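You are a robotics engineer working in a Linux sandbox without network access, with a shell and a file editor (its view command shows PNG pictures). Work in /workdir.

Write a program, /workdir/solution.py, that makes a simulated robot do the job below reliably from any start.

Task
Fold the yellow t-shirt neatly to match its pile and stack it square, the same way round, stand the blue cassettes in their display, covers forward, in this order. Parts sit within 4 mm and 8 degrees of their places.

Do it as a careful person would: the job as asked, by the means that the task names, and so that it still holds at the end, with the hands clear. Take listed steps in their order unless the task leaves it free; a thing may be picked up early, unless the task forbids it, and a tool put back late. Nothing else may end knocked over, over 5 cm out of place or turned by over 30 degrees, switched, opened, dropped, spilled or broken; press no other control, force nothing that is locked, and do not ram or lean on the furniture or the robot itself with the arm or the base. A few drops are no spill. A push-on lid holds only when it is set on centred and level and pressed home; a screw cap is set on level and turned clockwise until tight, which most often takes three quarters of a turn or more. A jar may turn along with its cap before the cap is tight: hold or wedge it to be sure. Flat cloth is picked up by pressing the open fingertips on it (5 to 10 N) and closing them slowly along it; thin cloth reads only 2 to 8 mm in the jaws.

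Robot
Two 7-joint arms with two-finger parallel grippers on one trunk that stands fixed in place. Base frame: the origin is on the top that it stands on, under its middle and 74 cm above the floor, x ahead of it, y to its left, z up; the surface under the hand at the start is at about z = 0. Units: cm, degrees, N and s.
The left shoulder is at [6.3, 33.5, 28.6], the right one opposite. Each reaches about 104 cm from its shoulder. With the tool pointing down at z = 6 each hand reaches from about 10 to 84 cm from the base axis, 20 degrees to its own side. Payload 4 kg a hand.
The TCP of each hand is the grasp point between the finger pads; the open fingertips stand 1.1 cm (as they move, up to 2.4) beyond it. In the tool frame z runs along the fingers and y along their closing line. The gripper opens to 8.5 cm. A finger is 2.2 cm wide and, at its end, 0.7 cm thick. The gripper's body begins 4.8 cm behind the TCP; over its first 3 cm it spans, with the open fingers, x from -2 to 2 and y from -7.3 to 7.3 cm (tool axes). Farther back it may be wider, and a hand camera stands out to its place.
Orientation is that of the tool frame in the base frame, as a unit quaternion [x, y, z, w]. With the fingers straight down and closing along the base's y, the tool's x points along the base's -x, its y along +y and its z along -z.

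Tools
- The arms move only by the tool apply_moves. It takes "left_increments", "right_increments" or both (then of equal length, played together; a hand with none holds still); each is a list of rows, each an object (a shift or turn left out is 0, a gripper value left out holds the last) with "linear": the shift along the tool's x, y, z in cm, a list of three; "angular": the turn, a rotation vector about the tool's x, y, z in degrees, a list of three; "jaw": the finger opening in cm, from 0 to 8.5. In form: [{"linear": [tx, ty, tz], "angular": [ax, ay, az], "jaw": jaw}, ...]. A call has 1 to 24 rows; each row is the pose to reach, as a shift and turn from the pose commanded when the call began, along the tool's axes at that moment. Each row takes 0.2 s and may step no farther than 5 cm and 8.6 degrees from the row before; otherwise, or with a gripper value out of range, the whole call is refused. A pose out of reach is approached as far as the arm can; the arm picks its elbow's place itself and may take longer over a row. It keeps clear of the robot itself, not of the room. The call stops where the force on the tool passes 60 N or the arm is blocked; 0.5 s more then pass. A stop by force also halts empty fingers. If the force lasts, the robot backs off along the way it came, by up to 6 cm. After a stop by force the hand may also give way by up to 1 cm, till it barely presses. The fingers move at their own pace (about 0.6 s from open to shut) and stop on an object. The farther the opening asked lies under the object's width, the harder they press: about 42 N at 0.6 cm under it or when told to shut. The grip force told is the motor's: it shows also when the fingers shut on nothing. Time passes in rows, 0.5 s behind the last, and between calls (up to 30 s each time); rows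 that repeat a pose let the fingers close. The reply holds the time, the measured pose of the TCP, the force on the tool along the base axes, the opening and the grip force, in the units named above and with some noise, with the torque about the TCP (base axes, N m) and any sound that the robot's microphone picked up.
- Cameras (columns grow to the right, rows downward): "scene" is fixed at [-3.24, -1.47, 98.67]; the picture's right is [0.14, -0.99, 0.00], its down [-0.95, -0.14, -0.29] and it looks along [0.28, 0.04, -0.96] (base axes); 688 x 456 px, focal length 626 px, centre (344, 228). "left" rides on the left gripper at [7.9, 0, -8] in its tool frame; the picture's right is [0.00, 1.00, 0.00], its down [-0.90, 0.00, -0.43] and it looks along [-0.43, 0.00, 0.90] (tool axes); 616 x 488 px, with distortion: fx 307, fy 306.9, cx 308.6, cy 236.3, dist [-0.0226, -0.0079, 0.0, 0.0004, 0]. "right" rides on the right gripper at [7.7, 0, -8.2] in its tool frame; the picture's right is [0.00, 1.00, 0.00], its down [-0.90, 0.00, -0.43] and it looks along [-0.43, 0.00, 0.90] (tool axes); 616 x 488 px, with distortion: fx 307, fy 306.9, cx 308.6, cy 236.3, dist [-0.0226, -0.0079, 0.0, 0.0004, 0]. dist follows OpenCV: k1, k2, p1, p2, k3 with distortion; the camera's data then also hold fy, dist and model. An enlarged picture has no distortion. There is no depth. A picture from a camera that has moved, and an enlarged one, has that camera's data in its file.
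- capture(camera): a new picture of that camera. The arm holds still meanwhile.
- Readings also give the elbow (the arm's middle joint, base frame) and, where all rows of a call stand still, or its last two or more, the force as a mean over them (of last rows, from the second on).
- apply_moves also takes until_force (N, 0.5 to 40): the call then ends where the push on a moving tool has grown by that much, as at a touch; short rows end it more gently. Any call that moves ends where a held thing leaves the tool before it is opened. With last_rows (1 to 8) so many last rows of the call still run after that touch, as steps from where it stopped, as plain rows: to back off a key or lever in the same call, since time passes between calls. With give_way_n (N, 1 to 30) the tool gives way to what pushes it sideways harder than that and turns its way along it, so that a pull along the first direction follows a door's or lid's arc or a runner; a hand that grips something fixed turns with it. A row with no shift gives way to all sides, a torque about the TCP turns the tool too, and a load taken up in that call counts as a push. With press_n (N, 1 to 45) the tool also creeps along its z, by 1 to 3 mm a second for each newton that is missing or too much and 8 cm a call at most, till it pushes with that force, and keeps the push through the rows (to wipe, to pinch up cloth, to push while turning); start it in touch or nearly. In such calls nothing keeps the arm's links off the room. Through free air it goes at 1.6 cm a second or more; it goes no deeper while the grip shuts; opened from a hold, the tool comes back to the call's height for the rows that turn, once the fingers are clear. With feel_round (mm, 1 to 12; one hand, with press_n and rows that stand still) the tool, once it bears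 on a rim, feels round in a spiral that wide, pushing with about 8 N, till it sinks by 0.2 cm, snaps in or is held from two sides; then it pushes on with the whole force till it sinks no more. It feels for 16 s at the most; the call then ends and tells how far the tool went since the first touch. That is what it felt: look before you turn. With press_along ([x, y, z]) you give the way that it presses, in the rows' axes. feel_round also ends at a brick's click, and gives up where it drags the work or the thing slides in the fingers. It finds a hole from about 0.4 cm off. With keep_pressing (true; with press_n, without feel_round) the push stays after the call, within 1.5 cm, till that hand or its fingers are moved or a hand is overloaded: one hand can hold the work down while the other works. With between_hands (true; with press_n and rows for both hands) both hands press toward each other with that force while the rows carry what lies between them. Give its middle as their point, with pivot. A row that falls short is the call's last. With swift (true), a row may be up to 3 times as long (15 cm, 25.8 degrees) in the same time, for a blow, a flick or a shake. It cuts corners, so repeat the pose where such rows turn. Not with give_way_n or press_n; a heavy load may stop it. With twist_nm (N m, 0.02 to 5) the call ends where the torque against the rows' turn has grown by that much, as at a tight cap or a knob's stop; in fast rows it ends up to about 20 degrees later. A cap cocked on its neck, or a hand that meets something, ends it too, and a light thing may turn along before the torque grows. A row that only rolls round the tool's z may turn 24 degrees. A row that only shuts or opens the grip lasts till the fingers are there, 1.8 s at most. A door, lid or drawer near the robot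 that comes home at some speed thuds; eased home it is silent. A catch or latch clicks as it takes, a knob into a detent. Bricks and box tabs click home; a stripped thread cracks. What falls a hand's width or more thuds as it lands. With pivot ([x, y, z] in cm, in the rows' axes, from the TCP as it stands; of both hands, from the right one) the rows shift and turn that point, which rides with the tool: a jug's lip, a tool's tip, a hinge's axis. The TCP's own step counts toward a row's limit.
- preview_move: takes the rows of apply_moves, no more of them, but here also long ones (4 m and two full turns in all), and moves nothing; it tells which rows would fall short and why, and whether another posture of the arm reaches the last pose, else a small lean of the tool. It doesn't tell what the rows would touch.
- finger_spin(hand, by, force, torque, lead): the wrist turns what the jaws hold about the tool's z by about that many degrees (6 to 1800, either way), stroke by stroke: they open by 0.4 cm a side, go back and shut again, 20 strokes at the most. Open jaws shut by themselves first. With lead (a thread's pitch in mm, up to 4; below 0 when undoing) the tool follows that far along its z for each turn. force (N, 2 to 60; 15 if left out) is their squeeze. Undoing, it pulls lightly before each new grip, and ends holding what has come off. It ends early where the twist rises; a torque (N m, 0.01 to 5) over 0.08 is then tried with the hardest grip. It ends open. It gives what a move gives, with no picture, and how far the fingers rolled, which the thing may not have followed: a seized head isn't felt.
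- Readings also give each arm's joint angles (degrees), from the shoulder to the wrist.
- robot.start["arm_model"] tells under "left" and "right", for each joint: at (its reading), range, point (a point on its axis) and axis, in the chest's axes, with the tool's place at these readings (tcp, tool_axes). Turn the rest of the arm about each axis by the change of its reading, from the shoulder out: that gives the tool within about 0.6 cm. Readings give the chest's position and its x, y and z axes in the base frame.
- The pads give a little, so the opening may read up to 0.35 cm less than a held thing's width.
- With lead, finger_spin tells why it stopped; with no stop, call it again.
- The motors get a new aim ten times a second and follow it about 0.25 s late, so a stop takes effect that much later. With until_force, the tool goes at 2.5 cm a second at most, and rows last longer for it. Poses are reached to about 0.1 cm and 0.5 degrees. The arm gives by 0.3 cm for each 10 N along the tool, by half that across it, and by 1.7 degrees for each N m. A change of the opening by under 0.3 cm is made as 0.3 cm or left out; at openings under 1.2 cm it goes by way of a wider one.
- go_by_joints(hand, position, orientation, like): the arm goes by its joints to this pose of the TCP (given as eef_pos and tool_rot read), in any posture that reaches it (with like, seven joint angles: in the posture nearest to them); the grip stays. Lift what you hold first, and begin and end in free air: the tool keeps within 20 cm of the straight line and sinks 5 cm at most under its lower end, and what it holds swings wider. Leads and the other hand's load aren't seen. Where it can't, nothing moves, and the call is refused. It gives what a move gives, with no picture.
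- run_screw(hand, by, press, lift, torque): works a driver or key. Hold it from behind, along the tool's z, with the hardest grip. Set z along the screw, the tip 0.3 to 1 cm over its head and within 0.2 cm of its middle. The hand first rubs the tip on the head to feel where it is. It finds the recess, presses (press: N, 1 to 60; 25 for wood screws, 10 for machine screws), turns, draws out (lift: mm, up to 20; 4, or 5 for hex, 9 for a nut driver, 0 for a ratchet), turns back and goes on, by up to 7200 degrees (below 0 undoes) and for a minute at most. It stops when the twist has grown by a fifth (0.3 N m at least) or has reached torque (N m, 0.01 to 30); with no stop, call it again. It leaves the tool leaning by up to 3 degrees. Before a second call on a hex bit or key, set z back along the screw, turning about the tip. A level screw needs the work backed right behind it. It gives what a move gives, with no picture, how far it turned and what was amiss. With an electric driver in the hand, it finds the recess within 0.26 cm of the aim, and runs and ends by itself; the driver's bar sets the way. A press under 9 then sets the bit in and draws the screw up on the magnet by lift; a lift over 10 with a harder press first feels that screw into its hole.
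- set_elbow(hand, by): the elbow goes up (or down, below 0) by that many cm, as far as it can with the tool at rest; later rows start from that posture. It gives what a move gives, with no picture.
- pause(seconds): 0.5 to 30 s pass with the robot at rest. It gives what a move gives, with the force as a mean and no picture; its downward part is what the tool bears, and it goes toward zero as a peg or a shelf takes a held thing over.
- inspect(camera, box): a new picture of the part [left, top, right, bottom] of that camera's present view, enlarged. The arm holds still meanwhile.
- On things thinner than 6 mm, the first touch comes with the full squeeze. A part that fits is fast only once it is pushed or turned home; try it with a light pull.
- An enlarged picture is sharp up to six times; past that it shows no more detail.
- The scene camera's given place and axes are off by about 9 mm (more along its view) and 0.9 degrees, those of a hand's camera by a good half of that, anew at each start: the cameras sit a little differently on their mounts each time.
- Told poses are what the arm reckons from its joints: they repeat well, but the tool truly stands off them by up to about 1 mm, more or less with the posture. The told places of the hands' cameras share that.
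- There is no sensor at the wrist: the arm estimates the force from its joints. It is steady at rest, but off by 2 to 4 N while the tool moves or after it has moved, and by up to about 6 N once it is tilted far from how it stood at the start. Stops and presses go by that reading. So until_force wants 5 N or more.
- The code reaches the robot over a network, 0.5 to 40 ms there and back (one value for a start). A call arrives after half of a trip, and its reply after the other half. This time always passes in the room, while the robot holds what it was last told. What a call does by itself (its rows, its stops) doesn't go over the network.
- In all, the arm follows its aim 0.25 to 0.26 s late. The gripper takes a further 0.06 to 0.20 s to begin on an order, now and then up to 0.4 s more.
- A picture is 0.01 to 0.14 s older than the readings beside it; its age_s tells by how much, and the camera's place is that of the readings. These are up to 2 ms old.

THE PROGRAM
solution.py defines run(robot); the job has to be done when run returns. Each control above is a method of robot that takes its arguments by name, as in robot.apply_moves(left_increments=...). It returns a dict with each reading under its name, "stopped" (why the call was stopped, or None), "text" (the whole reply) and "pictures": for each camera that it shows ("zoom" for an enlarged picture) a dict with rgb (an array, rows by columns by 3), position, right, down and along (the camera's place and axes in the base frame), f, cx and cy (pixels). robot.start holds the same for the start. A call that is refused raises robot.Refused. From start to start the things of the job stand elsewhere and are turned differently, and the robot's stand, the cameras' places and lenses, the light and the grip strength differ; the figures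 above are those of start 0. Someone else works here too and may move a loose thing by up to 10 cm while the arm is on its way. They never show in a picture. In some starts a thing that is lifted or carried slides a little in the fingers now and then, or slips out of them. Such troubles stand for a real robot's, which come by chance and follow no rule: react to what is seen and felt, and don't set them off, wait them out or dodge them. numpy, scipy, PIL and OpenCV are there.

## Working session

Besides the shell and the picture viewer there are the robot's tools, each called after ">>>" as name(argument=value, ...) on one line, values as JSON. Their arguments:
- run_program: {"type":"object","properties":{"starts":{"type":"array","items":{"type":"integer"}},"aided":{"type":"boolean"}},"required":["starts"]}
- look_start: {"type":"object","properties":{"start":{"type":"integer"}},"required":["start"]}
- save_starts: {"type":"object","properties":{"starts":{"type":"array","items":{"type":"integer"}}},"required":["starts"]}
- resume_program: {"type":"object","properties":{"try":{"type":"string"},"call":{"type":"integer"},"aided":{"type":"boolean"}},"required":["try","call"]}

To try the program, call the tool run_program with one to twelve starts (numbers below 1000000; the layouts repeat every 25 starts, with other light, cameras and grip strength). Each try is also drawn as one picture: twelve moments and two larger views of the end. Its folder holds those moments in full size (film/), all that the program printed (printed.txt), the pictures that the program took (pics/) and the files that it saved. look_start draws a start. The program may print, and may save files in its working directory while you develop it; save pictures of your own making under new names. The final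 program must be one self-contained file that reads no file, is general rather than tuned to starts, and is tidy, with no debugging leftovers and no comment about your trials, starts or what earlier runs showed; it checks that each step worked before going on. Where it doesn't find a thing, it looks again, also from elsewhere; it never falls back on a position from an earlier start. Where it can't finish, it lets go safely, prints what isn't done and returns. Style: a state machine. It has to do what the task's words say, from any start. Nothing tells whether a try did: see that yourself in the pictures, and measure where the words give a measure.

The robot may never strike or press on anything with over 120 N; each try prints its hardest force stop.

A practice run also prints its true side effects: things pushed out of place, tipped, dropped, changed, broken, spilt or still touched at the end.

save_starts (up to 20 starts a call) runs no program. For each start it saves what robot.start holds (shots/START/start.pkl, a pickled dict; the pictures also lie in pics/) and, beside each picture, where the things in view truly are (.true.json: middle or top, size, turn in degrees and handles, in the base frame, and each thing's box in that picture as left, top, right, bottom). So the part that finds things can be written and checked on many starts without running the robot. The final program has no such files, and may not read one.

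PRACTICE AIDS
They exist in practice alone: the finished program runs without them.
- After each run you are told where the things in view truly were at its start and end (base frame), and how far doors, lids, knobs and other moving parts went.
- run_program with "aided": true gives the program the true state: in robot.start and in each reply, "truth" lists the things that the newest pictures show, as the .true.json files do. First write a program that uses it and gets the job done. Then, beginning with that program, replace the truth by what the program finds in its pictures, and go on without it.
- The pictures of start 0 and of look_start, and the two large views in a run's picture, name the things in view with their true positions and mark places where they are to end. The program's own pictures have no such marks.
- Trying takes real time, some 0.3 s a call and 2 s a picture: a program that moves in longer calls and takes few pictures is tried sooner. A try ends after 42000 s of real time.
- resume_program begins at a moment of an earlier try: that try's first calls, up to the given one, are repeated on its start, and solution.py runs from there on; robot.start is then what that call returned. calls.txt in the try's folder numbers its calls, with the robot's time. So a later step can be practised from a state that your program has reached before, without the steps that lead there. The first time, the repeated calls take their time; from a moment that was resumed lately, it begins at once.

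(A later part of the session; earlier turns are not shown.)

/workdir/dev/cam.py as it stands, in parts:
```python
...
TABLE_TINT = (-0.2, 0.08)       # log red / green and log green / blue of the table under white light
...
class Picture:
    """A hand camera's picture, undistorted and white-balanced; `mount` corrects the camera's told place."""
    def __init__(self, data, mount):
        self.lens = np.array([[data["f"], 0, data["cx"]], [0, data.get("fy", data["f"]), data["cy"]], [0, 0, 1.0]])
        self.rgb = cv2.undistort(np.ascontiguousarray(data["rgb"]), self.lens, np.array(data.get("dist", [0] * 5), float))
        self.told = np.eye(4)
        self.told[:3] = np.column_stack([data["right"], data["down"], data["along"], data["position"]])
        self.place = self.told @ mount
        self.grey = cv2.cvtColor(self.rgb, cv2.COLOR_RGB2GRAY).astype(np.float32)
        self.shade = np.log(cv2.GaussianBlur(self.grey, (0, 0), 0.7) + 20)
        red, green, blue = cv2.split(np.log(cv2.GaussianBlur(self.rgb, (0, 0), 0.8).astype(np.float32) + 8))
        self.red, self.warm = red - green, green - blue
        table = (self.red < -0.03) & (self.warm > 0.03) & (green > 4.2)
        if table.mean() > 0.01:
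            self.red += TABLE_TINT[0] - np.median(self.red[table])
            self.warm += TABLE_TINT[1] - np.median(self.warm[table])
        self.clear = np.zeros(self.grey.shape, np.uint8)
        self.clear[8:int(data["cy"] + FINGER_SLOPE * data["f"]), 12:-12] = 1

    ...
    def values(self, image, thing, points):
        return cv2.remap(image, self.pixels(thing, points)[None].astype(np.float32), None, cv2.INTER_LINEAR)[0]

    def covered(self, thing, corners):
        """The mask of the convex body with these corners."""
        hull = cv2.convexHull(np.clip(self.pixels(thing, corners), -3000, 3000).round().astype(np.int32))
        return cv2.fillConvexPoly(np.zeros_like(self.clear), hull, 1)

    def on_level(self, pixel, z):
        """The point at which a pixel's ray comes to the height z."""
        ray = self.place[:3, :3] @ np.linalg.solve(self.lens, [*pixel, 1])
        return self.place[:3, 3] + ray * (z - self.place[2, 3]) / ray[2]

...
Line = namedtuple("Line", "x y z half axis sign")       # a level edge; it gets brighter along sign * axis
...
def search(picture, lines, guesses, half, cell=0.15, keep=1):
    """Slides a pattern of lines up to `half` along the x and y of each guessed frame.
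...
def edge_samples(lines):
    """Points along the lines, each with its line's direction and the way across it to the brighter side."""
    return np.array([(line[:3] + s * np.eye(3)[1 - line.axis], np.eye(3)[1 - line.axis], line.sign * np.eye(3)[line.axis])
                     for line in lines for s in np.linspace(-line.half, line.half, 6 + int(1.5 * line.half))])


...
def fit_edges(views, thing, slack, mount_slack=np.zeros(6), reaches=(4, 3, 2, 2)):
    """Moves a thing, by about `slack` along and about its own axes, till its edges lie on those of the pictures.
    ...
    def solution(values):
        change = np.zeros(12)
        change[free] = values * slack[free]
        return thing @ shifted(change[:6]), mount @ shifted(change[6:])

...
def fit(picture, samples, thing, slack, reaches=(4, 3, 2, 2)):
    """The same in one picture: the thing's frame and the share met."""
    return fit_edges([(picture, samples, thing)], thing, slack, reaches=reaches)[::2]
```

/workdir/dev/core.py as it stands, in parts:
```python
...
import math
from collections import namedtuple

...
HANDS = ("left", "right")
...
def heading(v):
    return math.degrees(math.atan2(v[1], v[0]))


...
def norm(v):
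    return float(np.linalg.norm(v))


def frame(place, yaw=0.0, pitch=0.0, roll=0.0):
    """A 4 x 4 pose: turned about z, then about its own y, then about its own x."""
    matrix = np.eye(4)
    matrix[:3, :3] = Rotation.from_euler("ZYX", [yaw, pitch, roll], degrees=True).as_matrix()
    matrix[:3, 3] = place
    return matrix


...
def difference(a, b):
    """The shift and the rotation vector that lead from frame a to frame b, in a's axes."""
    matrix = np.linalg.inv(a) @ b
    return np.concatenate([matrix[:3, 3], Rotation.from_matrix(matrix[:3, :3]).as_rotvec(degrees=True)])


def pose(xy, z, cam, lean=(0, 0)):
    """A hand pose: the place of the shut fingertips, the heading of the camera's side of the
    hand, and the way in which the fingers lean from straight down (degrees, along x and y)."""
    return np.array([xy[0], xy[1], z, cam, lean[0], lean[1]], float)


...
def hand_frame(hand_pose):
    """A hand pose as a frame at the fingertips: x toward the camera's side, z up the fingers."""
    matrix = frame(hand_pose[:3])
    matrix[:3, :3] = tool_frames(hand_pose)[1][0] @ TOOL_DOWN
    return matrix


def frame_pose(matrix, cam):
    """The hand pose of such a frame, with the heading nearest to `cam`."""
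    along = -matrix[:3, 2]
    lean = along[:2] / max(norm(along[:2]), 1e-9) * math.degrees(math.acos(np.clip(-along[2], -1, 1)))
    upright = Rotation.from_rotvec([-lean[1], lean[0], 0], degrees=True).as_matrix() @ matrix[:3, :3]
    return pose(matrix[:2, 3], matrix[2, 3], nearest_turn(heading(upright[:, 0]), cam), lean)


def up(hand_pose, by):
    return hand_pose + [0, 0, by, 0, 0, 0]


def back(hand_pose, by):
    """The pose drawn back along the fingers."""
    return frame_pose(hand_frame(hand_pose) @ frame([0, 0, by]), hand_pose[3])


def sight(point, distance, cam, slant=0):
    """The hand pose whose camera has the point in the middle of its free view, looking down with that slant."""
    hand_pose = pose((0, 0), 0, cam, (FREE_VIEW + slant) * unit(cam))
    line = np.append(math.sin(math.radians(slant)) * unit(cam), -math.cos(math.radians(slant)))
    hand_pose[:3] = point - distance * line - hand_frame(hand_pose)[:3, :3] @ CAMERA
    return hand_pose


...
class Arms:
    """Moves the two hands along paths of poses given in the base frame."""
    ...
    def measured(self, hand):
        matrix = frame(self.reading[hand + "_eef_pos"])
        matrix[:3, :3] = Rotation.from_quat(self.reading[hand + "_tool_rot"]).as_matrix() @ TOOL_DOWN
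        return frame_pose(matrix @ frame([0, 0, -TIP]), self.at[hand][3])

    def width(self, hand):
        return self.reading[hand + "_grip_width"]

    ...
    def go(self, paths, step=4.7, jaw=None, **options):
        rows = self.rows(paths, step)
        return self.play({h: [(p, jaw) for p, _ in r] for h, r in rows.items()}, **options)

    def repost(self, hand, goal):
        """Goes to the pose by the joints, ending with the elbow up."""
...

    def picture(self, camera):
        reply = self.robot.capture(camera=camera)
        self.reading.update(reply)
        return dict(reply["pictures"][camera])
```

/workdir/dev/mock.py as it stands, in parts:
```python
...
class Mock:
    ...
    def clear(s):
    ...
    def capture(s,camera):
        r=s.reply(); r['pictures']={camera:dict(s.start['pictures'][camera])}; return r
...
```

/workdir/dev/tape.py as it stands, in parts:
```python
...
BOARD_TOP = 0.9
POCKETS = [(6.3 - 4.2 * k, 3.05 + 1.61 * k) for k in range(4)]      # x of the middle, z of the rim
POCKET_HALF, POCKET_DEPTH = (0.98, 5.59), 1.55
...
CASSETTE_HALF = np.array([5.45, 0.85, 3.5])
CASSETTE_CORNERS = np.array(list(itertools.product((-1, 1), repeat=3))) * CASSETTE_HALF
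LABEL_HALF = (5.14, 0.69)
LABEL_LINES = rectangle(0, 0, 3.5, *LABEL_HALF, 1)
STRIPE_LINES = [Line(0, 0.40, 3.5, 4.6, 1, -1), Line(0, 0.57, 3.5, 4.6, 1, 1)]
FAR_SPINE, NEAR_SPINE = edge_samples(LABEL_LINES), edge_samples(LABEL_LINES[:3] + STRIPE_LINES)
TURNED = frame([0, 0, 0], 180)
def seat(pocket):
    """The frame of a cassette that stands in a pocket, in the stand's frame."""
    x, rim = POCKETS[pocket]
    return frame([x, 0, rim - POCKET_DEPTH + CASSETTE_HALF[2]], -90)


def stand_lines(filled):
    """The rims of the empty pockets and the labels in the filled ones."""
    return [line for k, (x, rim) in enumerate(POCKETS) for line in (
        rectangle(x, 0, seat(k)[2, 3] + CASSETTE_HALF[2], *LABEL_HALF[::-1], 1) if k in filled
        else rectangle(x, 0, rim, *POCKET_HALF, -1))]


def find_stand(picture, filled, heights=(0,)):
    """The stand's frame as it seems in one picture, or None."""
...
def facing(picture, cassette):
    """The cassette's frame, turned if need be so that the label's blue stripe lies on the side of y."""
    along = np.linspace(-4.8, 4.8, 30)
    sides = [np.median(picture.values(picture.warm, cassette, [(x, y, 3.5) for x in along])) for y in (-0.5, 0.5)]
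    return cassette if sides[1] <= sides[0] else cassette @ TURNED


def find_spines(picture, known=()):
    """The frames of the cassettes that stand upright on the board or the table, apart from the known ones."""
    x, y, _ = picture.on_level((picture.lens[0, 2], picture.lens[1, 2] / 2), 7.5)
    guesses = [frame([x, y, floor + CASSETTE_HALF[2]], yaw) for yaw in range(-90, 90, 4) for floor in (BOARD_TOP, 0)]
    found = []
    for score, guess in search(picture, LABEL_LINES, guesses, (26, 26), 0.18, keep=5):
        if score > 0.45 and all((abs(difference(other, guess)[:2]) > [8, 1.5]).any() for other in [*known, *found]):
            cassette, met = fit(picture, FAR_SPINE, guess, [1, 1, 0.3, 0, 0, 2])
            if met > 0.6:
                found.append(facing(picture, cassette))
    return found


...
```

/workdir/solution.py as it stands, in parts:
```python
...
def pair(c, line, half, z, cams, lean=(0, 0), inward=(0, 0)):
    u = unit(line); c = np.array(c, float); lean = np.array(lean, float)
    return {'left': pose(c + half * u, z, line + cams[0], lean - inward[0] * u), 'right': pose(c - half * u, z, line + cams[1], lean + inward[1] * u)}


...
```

```bash
cd /workdir/dev; python3 - <<'E'
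s=open('tape.py').read()
s=s.replace("LABEL_HALF = (5.14, 0.69)","LABEL_HALF = (5.16, 0.70)").replace("Line(0, 0.40,","Line(0, 0.405,").replace("Line(0, 0.57,","Line(0, 0.578,")
a=s.index("def find_spines")
s=s[:a]+'''def white(picture, cassette):
    """Whether the place of the label is as bright and as colourless as a label."""
    points = [(x, y, 3.5) for x in np.linspace(-4.8, 4.8, 20) for y in (-0.45, 0.1)]
    red, warm, shade = (picture.values(image, cassette, points) for image in (picture.red, picture.warm, picture.shade))
    return abs(np.median(red)) < 0.11 and np.median(warm) < 0.2 and np.percentile(shade, 75) > picture.table_shade - 0.5


def find_spines(picture, known):
    """The frames of the cassettes that stand upright on the board or the table, apart from the known ones."""
    x, y, _ = picture.on_level((picture.lens[0, 2], picture.lens[1, 2] / 2), 7.5)
    guesses = [frame([x, y, floor + CASSETTE_HALF[2]], yaw) for yaw in range(-90, 90, 4) for floor in (BOARD_TOP, 0)]
    found = []
    for score, guess in search(picture, LABEL_LINES, guesses, (26, 26), 0.18, keep=5):
        if score > 0.45 and all((abs(difference(other, guess)[:2]) > [8, 1.5]).any() for other in known + found):
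            cassette, met = fit(picture, FAR_SPINE, guess, [1, 1, 0.3, 0, 0, 2])
            if met > 0.6 and white(picture, cassette):
                found.append(facing(picture, cassette))
    return found


def spine_near(picture, guess, half, yaws=(0,)):
    """The frame of a cassette within about `half` of the guess, perhaps tipped toward one end; or None."""
    close = norm(picture.place[:3, 3] - guess[:3, 3]) < 21
    guesses = [guess @ frame([0, 0, z], yaw, pitch) for z in np.arange(-half[2], half[2] + 0.01, 0.25)
               for yaw in yaws for pitch in range(-15, 16, 3 if close else 5)]
    found = [cassette for _, cassette in search(picture, LABEL_LINES, guesses, half[:2], 0.1)[:4]]
    if close:
        fits = [fit(picture, NEAR_SPINE, cassette @ turn, [1, 0.5, 1, 0, 5, 1], (5, 3, 2))
                for cassette in found for turn in (np.eye(4), TURNED)]
    else:
        fits = [fit(picture, FAR_SPINE, facing(picture, cassette), [1, 0.5, 1, 0, 3, 1], (3, 2)) for cassette in found]
    cassette, met = max(fits, key=lambda pair: pair[1])
    note('spine', close, round(met, 2), white(picture, cassette), difference(guess, cassette))
    return cassette if met > 0.7 and white(picture, cassette) else None
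'''
open('tape.py','w').write(s)
s=open('cam.py').read()
s=s.replace('''        table = (self.red < -0.03) & (self.warm > 0.03) & (green > 4.2)
        if table.mean() > 0.01:
            self.red += TABLE_TINT[0] - np.median(self.red[table])
            self.warm += TABLE_TINT[1] - np.median(self.warm[table])
''','''        table = (self.red < -0.03) & (self.warm > 0.03) & (green > 4.2)
        self.table_shade = np.median(self.shade[table]) if table.any() else 5.0
        if table.mean() > 0.01:
            self.red += TABLE_TINT[0] - np.median(self.red[table])
            self.warm += TABLE_TINT[1] - np.median(self.warm[table])
''')
open('cam.py','w').write(s)
s=open('core.py').read()
a=s.index("    def picture(self")
s=s[:a]+'''    def picture(self, mount):
        """A new picture from the left hand's camera."""
        reply = self.robot.capture(camera="left")
        self.reading.update(reply)
        return Picture(reply["pictures"]["left"], mount)
'''
open('core.py','w').write(s)
E
cat > job0.py <<'E'


# ---------------------------------------------------------------- the job

class Trouble(Exception):
    """A step did not work; the state machine lets go and looks again."""


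PARKED = pose((40, -52), 28, -30)       # the right hand while the left one works alone
GRIP_DEPTH = 2.8                        # of the fingertips under a cassette's top
STAND_VIEWS = [(30, -19), (30, -4), (30, -34), (14, -19), (44, -19)]


class Job:
    """The state machine. Each state is a method that returns the next state, or None at the end."""

    def __init__(self, robot):
        self.robot, self.arms = robot, Arms(robot)
        self.mount, self.calibrated = np.eye(4), False
        self.stand, self.filled = None, []
        self.cassette = self.held = None
        self.visits = Counter()
        self.undone = ["the t-shirt is not stacked", "the cassettes are not all in the display"]
        self.recovery = None

    def run(self):
        state = self.prepare
        while state:
            self.visits[state.__name__] += 1
            note('STATE', state.__name__)
            try:
                state = state()
            except (Trouble, self.robot.Refused) as trouble:
                print(f"{state.__name__}: {trouble}")
                note('TROUBLE', trouble)
                state = self.recovery if state != self.recovery else None
        print("Not done: " + "; ".join(self.undone) if self.undone else "Done.")

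    # ---- shared steps

    def move(self, paths, step=4.7, **options):
        if not self.arms.go(paths, step, **options):
            raise Trouble(self.arms.reading["stopped"] or "a hand fell short of its goal")

    def left(self, *path, **options):
        self.move({"left": list(path)}, **options)

    def touch(self, goal, force=6, step=0.5):
        """Moves the left hand toward the goal till it touches something. True if it did."""
        return not self.arms.go({"left": [goal]}, step, until_force=force)

    def jaw(self, opening):
        self.arms.play({"left": [(self.arms.at["left"], opening)] * 2})
        return self.arms.width("left")

    def travel(self, goal, height, **options):
        """Takes the left hand to the goal, crossing over at `height` or above."""
        at = self.arms.at["left"]
        self.left(up(at, max(0, height - at[2])), up(goal, max(0, height - goal[2])), goal, **options)

    def look(self, point, distance, cam, slant=0, jaw=8.5):
        if self.arms.at["left"][2] < 16:
            self.left(up(self.arms.at["left"], 16 - self.arms.at["left"][2]))
        self.left(sight(np.array(point, float), distance, cam, slant), jaw=jaw)
        return self.arms.picture(self.mount)

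    def hand(self):
        return hand_frame(self.arms.measured("left"))

    # ---- getting ready

    def prepare(self):
        """Brings both arms into the posture with the elbow up."""
        waiting = [("right", PARKED), ("left", pose((30, 10), 32, -30))]
        for hand, goal in waiting:
            try:
                self.arms.repost(hand, goal)
            except self.robot.Refused:
                if len(waiting) < 4:
                    waiting.append((hand, goal))
        self.recovery = self.drop_cassette
        self.calibrate()
        return self.survey_cassettes

    def calibrate(self):
        """Finds the stand, and from views of it from several sides how the left camera truly sits."""
        samples = edge_samples(stand_lines([]))
        for x, y in STAND_VIEWS:
            picture = self.look((x, y, 6), 34, -90)
            first = find_stand(picture, [], (-1.5, 0, 1.5))
            if first is None:
                continue
            views = [(picture, samples, first)]
            for distance, cam, slant in ((23, -180, 10), (21, -90, 0), (26, 0, 12), (19, -40, 5)):
                picture = self.look((*first[:2, 3], 5.5), distance, cam, slant)
                views.append((picture, samples, find_stand(picture, [], (-1.5, 0, 1.5))))
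            views = [view for view in views if view[2] is not None]
            level = frame([*first[:2, 3], 0], heading(first[:2, 0]))
            stand, mount, met = fit_edges(views, level, [2, 2, 0, 0, 0, 3], np.ones(6))
            note('calibrated', len(views), met, difference(np.eye(4), mount), difference(np.eye(4), stand))
            if len(views) > 3 and met > 0.75:
                self.stand, self.mount, self.calibrated = stand, mount, True
                return
E
cat > job2.py <<'E'

    # ---- the cassettes

    def see_stand(self, picture):
        """Follows the stand in this picture, with the cassettes in it. False if it is not where it was."""
        kept = picture.clear.copy()
        lines = stand_lines(self.filled)
        for k in self.filled:
            picture.clear[picture.covered(self.stand @ seat(k), CASSETTE_CORNERS)
                          > picture.covered(self.stand @ seat(k), CASSETTE_CORNERS[1::2] * [1.05, 1.3, 1])] = 0
        stand, met = fit(picture, edge_samples(lines), self.stand, [0.5, 0.5, 0.03, 0, 0, 1], (5, 3, 2, 2))
        picture.clear = kept
        note('stand', round(met, 2), difference(self.stand, stand))
        if met > 0.65:
            self.stand = frame([*stand[:2, 3], 0], heading(stand[:2, 0]))
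        return met > 0.65

    def locate_stand(self):
        """Looks for the stand, first where it was. Returns the picture that shows it."""
        for x, y in [self.stand[:2, 3] + 8 * self.stand[:2, 0]] + STAND_VIEWS:
            picture = self.look((x, y, 8), 32, -90, jaw=None if self.held is not None else 8.5)
            if self.see_stand(picture):
                return picture
            for filled in [self.filled] + [list(range(count)) for count in range(5)]:
                stand = find_stand(picture, filled)
                if stand is not None:
                    self.stand = frame([*stand[:2, 3], 0], heading(stand[:2, 0]))
                    return picture
        raise Trouble("the display is not to be seen")

    def survey_cassettes(self):
        """Sees which pockets are rightly filled, and picks the next cassette."""
        if self.visits["survey_cassettes"] > 24:
            return self.finish
        picture = self.locate_stand()
        self.filled, seen, amiss = [], [], []
        for k in range(len(POCKETS)):
            place = self.stand @ seat(k)
            cassette = spine_near(picture, place @ frame([0, 0, 0.5]), (1.0, 0.8, 1.0))
            if cassette is not None:
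                seen.append(cassette)
                off = abs(difference(place, cassette))
                if (off[:3] < [0.45, 0.7, 0.5]).all() and off[4] < 5:
                    self.filled.append(k)
                else:
                    amiss.append(cassette)
        if len(self.filled) == len(POCKETS):
            self.undone.pop()
            return self.finish
        free = amiss
        for view in [None] + STAND_VIEWS:
            if not free:
                picture = picture if view is None else self.look((*view, 8), 32, -90)
                free = [c for c in find_spines(picture, seen) if (abs(difference(self.stand, c)[:2]) > [8.4, 6.4]).any()]
        note('survey', self.filled, [difference(np.eye(4), c) for c in free])
        if not free:
            return self.seek_fallen
        self.cassette = max(free, key=lambda c: c[1, 3] + 20 * min(
            [4] + [norm(c[:3, 3] - other[:3, 3]) for other in free if other is not c]))
        return self.take_cassette

    def top(self):
        """The height of the highest thing in the stand."""
        return max([POCKETS[-1][1]] + [seat(k)[2, 3] + CASSETTE_HALF[2] for k in self.filled])

    def take_cassette(self):
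        """Grips the cassette by its faces from above, once a close look shows it still there."""
        for _ in range(4):
            grips = [frame_pose(self.cassette @ turn @ frame([0, 0, CASSETTE_HALF[2] - GRIP_DEPTH]), -55)
                     for turn in (np.eye(4), TURNED)]
            grip = grips[0] if abs(grips[0][3] + 55) < 150 else grips[1]
            self.travel(back(grip, GRIP_DEPTH + 3.5), self.top() + 3, jaw=3.4)
            picture = self.arms.picture(self.mount)
            picture.clear |= picture.covered(self.cassette, CASSETTE_CORNERS[1::2] * [1.2, 1.3, 1])
            cassette = spine_near(picture, self.cassette, (1.5, 1.2, 1.0))
            if cassette is None:
                raise Trouble("the cassette is no longer there")
            moved, self.cassette = abs(difference(self.cassette, cassette)), cassette
            if (moved < [0.4, 0.3, 1, 4, 4, 2]).all():
                break
        grip = frame_pose(self.cassette @ frame([0, 0, CASSETTE_HALF[2] - GRIP_DEPTH], 0 if grip is grips[0] else 180), grip[3])
        self.left(back(grip, GRIP_DEPTH + 1))
        if self.touch(grip, 8):
            raise Trouble("the fingers met something beside the cassette")
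        if abs(self.jaw(1.2) - 2 * CASSETTE_HALF[1]) > 0.3:
            raise Trouble("the fingers did not shut on the cassette")
        self.held = np.linalg.inv(self.hand()) @ self.cassette
        return self.insert_cassette

    def see_held(self):
        """Measures how the cassette sits in the fingers. Returns the picture, with the cassette masked."""
        picture, hand = self.arms.picture(self.mount), self.hand()
        kept = picture.clear.copy()
        picture.clear |= picture.covered(hand @ self.held, CASSETTE_CORNERS * [1.3, 1.1, 1])
        cassette = spine_near(picture, hand @ self.held @ frame([0, 0, -0.5]), (1.8, 0.4, 1.25))
        if cassette is None or self.arms.width("left") < 1.4:
            raise Trouble("the cassette is not rightly in the fingers")
        self.held = np.linalg.inv(hand) @ cassette
        note('held', difference(np.eye(4), self.held))
        picture.clear = kept > picture.covered(cassette, CASSETTE_CORNERS * [1.03, 1.15, 1])
        picture.clear = picture.clear.astype(np.uint8)
        return picture

    def carrying(self, cassette):
        """The hand pose that brings the held cassette to this frame."""
        return frame_pose(cassette @ np.linalg.inv(self.held), -55)

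    def insert_cassette(self):
        """Carries the cassette to the first empty pocket, sights both there, and lowers it till it stands."""
        pocket = min(set(range(len(POCKETS))) - set(self.filled))
        for _ in range(5):
            clearance = self.top() + 1.2 + CASSETTE_HALF[2]
            beside = self.stand @ frame([-4.2, 0, clearance - seat(pocket)[2, 3]]) @ seat(pocket)
            self.travel(self.carrying(beside), self.carrying(beside)[2])
            if not self.see_stand(self.see_held()):
                self.locate_stand()
                continue
            self.travel(up(self.carrying(self.stand @ seat(pocket)), POCKET_DEPTH + 1.2), self.arms.at["left"][2])
            self.see_held()
            goal = self.carrying(self.stand @ seat(pocket))
            lag = self.arms.at["left"] - self.arms.measured("left")
            self.left(up(goal + lag, POCKET_DEPTH + 0.6))
            note('lag', lag, 'off', self.arms.measured("left") - goal)
            self.touch(up(goal + lag, -0.7), step=0.4)
            note('down', self.arms.measured("left") - goal)
            if self.arms.measured("left")[2] - goal[2] < 0.6:
                self.filled.append(pocket)
                return self.drop_cassette
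        raise Trouble("the cassette does not go into its pocket")

    def drop_cassette(self):
        """Lets go: a cassette that is still in the air is set down first."""
        if self.held is not None and self.arms.width("left") > 1.4 and self.arms.at["left"][2] > 12:
            spot = self.carrying(frame([34, 8, CASSETTE_HALF[2]]))
            self.travel(up(spot, 3), self.top() + 7)
            self.touch(up(spot, -2))
        self.held = None
        self.jaw(2.8)
        self.left(back(self.arms.at["left"], 5))
        return self.survey_cassettes

    def seek_fallen(self):
        for cam, slant in ((-90, 0), (-180, 25), (0, 25), (-90, 35)):
            self.look((36, -19, 2), 28, cam, slant)
        return self.finish

    def finish(self):
        """Takes the hands clear."""
        self.travel(pose((34, 10), 30, -30), 20, jaw=8.5)


def run(robot):
    Job(robot).run()
E
cat > dbg.py <<'E'


import pickle, time
np.set_printoptions(precision=2, suppress=True, linewidth=200)
T0, COUNT, LOG, NOW = time.time(), Counter(), open('log.txt', 'w'), ['start']
def note(*a):
    if a[0] == 'STATE': NOW[0] = a[1]
    print(*a, file=LOG, flush=True)
_play, _picture = Arms.play, Arms.picture
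def play(self, rows, **o):
    ok = _play(self, rows, **o); L = self.reading; COUNT['calls'] += 1
    note('  .', 't', L['t'], 'real %.0f' % (time.time() - T0), *[f"{h[0]} {np.round(self.measured(h), 1).tolist()} w{L[h + '_grip_width']}" for h in rows], (L['stopped'] or '')[:90], '' if ok else 'EARLY',
         *[l[:140] for l in L['text'].split('\n') if l and not l.startswith(('left_', 'right_', 'chest', 't:', 'left joints allow', 'right joints allow', 'taken', 'stopped'))])
    return ok
def picture(self, mount):
    p = _picture(self, mount); COUNT['pic'] += 1; name = '%02d_%s' % (COUNT['pic'], NOW[0])
    pickle.dump((dict(self.reading['pictures']['left']), self.reading.get('truth'), mount, {h: self.measured(h) for h in HANDS}), open(name + '.pkl', 'wb'))
    note('  pic', name)
    return p
Arms.play, Arms.picture = play, picture
E
sed -i 's/from collections import namedtuple/from collections import Counter, namedtuple/' core.py
cat > build.sh <<'E'
cd /workdir/dev; cat core.py cam.py tape.py job0.py job2.py dbg.py > ../solution.py; python3 -c "import ast;ast.parse(open('/workdir/solution.py').read())"
E
sh build.sh; cat mock.py | head -70
```

```text
"""Kinematic stand-in for the robot: follows rows by IK, reports joint limits and clearances."""
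import sys; sys.path.insert(0,'/workdir/dev')
import numpy as np, pickle
from scipy.spatial.transform import Rotation as Rot
from kin import Arm
def seg(a,b,r,n=8): return [(a+(b-a)*k/(n-1),r) for k in range(n)]
class Mock:
    class Refused(Exception): pass
    def __init__(s,start=0,verbose=True):
        s.start=pickle.load(open(f'/workdir/shots/{start}/start.pkl','rb'))
        s.arm={h:Arm(h,s.start) for h in('left','right')}; s.q={h:a.at.copy() for h,a in s.arm.items()}
        s.cmd={h:s.arm[h].fk(s.q[h])[:2] for h in s.arm}; s.jaw={h:8.5 for h in s.arm}; s.t=0; s.verbose=verbose; s.n=0; s.bad=[]
    def parts(s,h):
        p,R,P,A=s.arm[h].fk(s.q[h]); T=lambda x,y,z:p+R@np.array([x,y,z]); w=1.5+s.jaw[h]*0.55
        d={'base':seg(P[1]*[1,1,0],P[1],4.7),'upper':seg(P[1],P[3],4.6,12),'fore':seg(P[3],P[5],4.3,10),'wrist':seg(P[5],T(0,0,-11),4.2),
           'vision':seg(T(6,-3,-17),T(6,3,-17),2.5,3),'cam':seg(T(8.3,-1,-9.5),T(8.3,1,-9.5),2.6,2),
           'body':seg(T(0,-w,-6),T(0,w,-6),2.0,4),'fing':seg(T(0,-s.jaw[h]/2-.4,1),T(0,-s.jaw[h]/2-.8,-4),1,3)+seg(T(0,s.jaw[h]/2+.4,1),T(0,s.jaw[h]/2+.8,-4),1,3)}
        return {k:(np.array([c for c,_ in v]),v[0][1]) for k,v in d.items()}
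    def clear(s):
        L,R=s.parts('left'),s.parts('right'); out=[]
        D=lambda a,b:np.linalg.norm(a[0][:,None]-b[0][None],axis=2).min()-a[1]-b[1]
        for a in L:
            for b in R: out.append((D(L[a],R[b]),'L.%s-R.%s'%(a,b)))
        pole=(np.array([[-7,0,z] for z in range(0,80,3)],float),3.0); foot=(np.array([[x,0,z] for x in(-4,0,1) for z in(2,6,9)],float),5.0)
        for n,X in(('L',L),('R',R)):
            for a in('wrist','vision','cam','body','fing'):
                out+=[(D(X[a],X['base']),f'{n}.{a}-base'),(D(X[a],X['upper']),f'{n}.{a}-upper'),(D(X[a],foot),f'{n}.{a}-post')]
                if a!='fing':
                    out.append(((X[a][0][:,2].min()-X[a][1])+(0 if X[a][0][:,0].min()<53 else 50),f'{n}.{a}-table'))
            for a in X: out.append((D(X[a],pole),f'{n}.{a}-pole'))
            if getattr(s,'boxes',None):
                for a in('vision','cam','body','fing'):
                    for nm,(lo,hi) in s.boxes.items():
                        out.append((np.linalg.norm(X[a][0]-np.clip(X[a][0],lo,hi),axis=1).min()-X[a][1],f'{n}.{a}-{nm}'))
        return min(out)
    def reply(s):
        r={'t':round(s.t,1),'stopped':None,'text':'','pictures':{}}
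        for h in s.arm:
            p,R=s.cmd[h]; r[h+'_eef_pos']=p.tolist(); r[h+'_tool_rot']=Rot.from_matrix(R).as_quat().tolist(); r[h+'_ft_force']=[0,0,0]
            r[h+'_grip_width']=max(s.jaw[h],0.4); r[h+'_finger_force']=0; r[h+'_joint angles']=s.q[h].round().tolist()
        return r
    def apply_moves(s,left_increments=None,right_increments=None,**kw):
        rows={h:v for h,v in(('left',left_increments),('right',right_increments)) if v}; c0=dict(s.cmd); n=len(next(iter(rows.values()))); s.n+=1
        assert n<=24 and all(len(v)==n for v in rows.values())
        worst=(99,''); err=(0,'')
        for i in range(n):
            for h,v in rows.items():
                p0,R0=c0[h]; p=p0+R0@np.array(v[i]['linear']); R=R0@Rot.from_rotvec(v[i]['angular'],degrees=True).as_matrix()
                st=np.linalg.norm(p-s.cmd[h][0]); tu=np.degrees(Rot.from_matrix(R@s.cmd[h][1].T).magnitude())
                if not kw.get('swift') and (st>5 or tu>8.6): raise s.Refused(f'{h} row {i} step {st} turn {tu}')
                s.cmd[h]=(p,R); s.jaw[h]=v[i].get('jaw',s.jaw[h]); s.q[h],e=s.arm[h].ik(p,R,s.q[h]); err=max(err,(e,h))
            worst=min(worst,s.clear())
        s.t+=0.2*n+0.5
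        if worst[0]<1.5 or err[0]>0.1: s.bad.append((s.n,worst,err))
        if s.verbose: print('  call %d t %.1f rows %d clear %.1f %s'%(s.n,s.t,n,*worst),'IK ERR %.1f %s'%err if err[0]>0.1 else '',*[f'{h[0]}{s.cmd[h][0].round().astype(int).tolist()} q{s.q[h].round().astype(int).tolist()}' for h in rows])
        return s.reply()
    def go_by_joints(s,hand,position,orientation,like):
        R=Rot.from_quat(orientation).as_matrix(); s.q[hand],e=s.arm[hand].ik(position,R,like,200); s.cmd[hand]=(np.array(position),R); s.t+=5
        if s.verbose: print('  joints',hand,s.q[hand].round(),round(e,2))
        return s.reply()
    def capture(s,camera):
        r=s.reply(); r['pictures']={camera:dict(s.start['pictures'][camera])}; return r
    def pause(s,seconds): s.t+=seconds; r=s.reply(); return r
```

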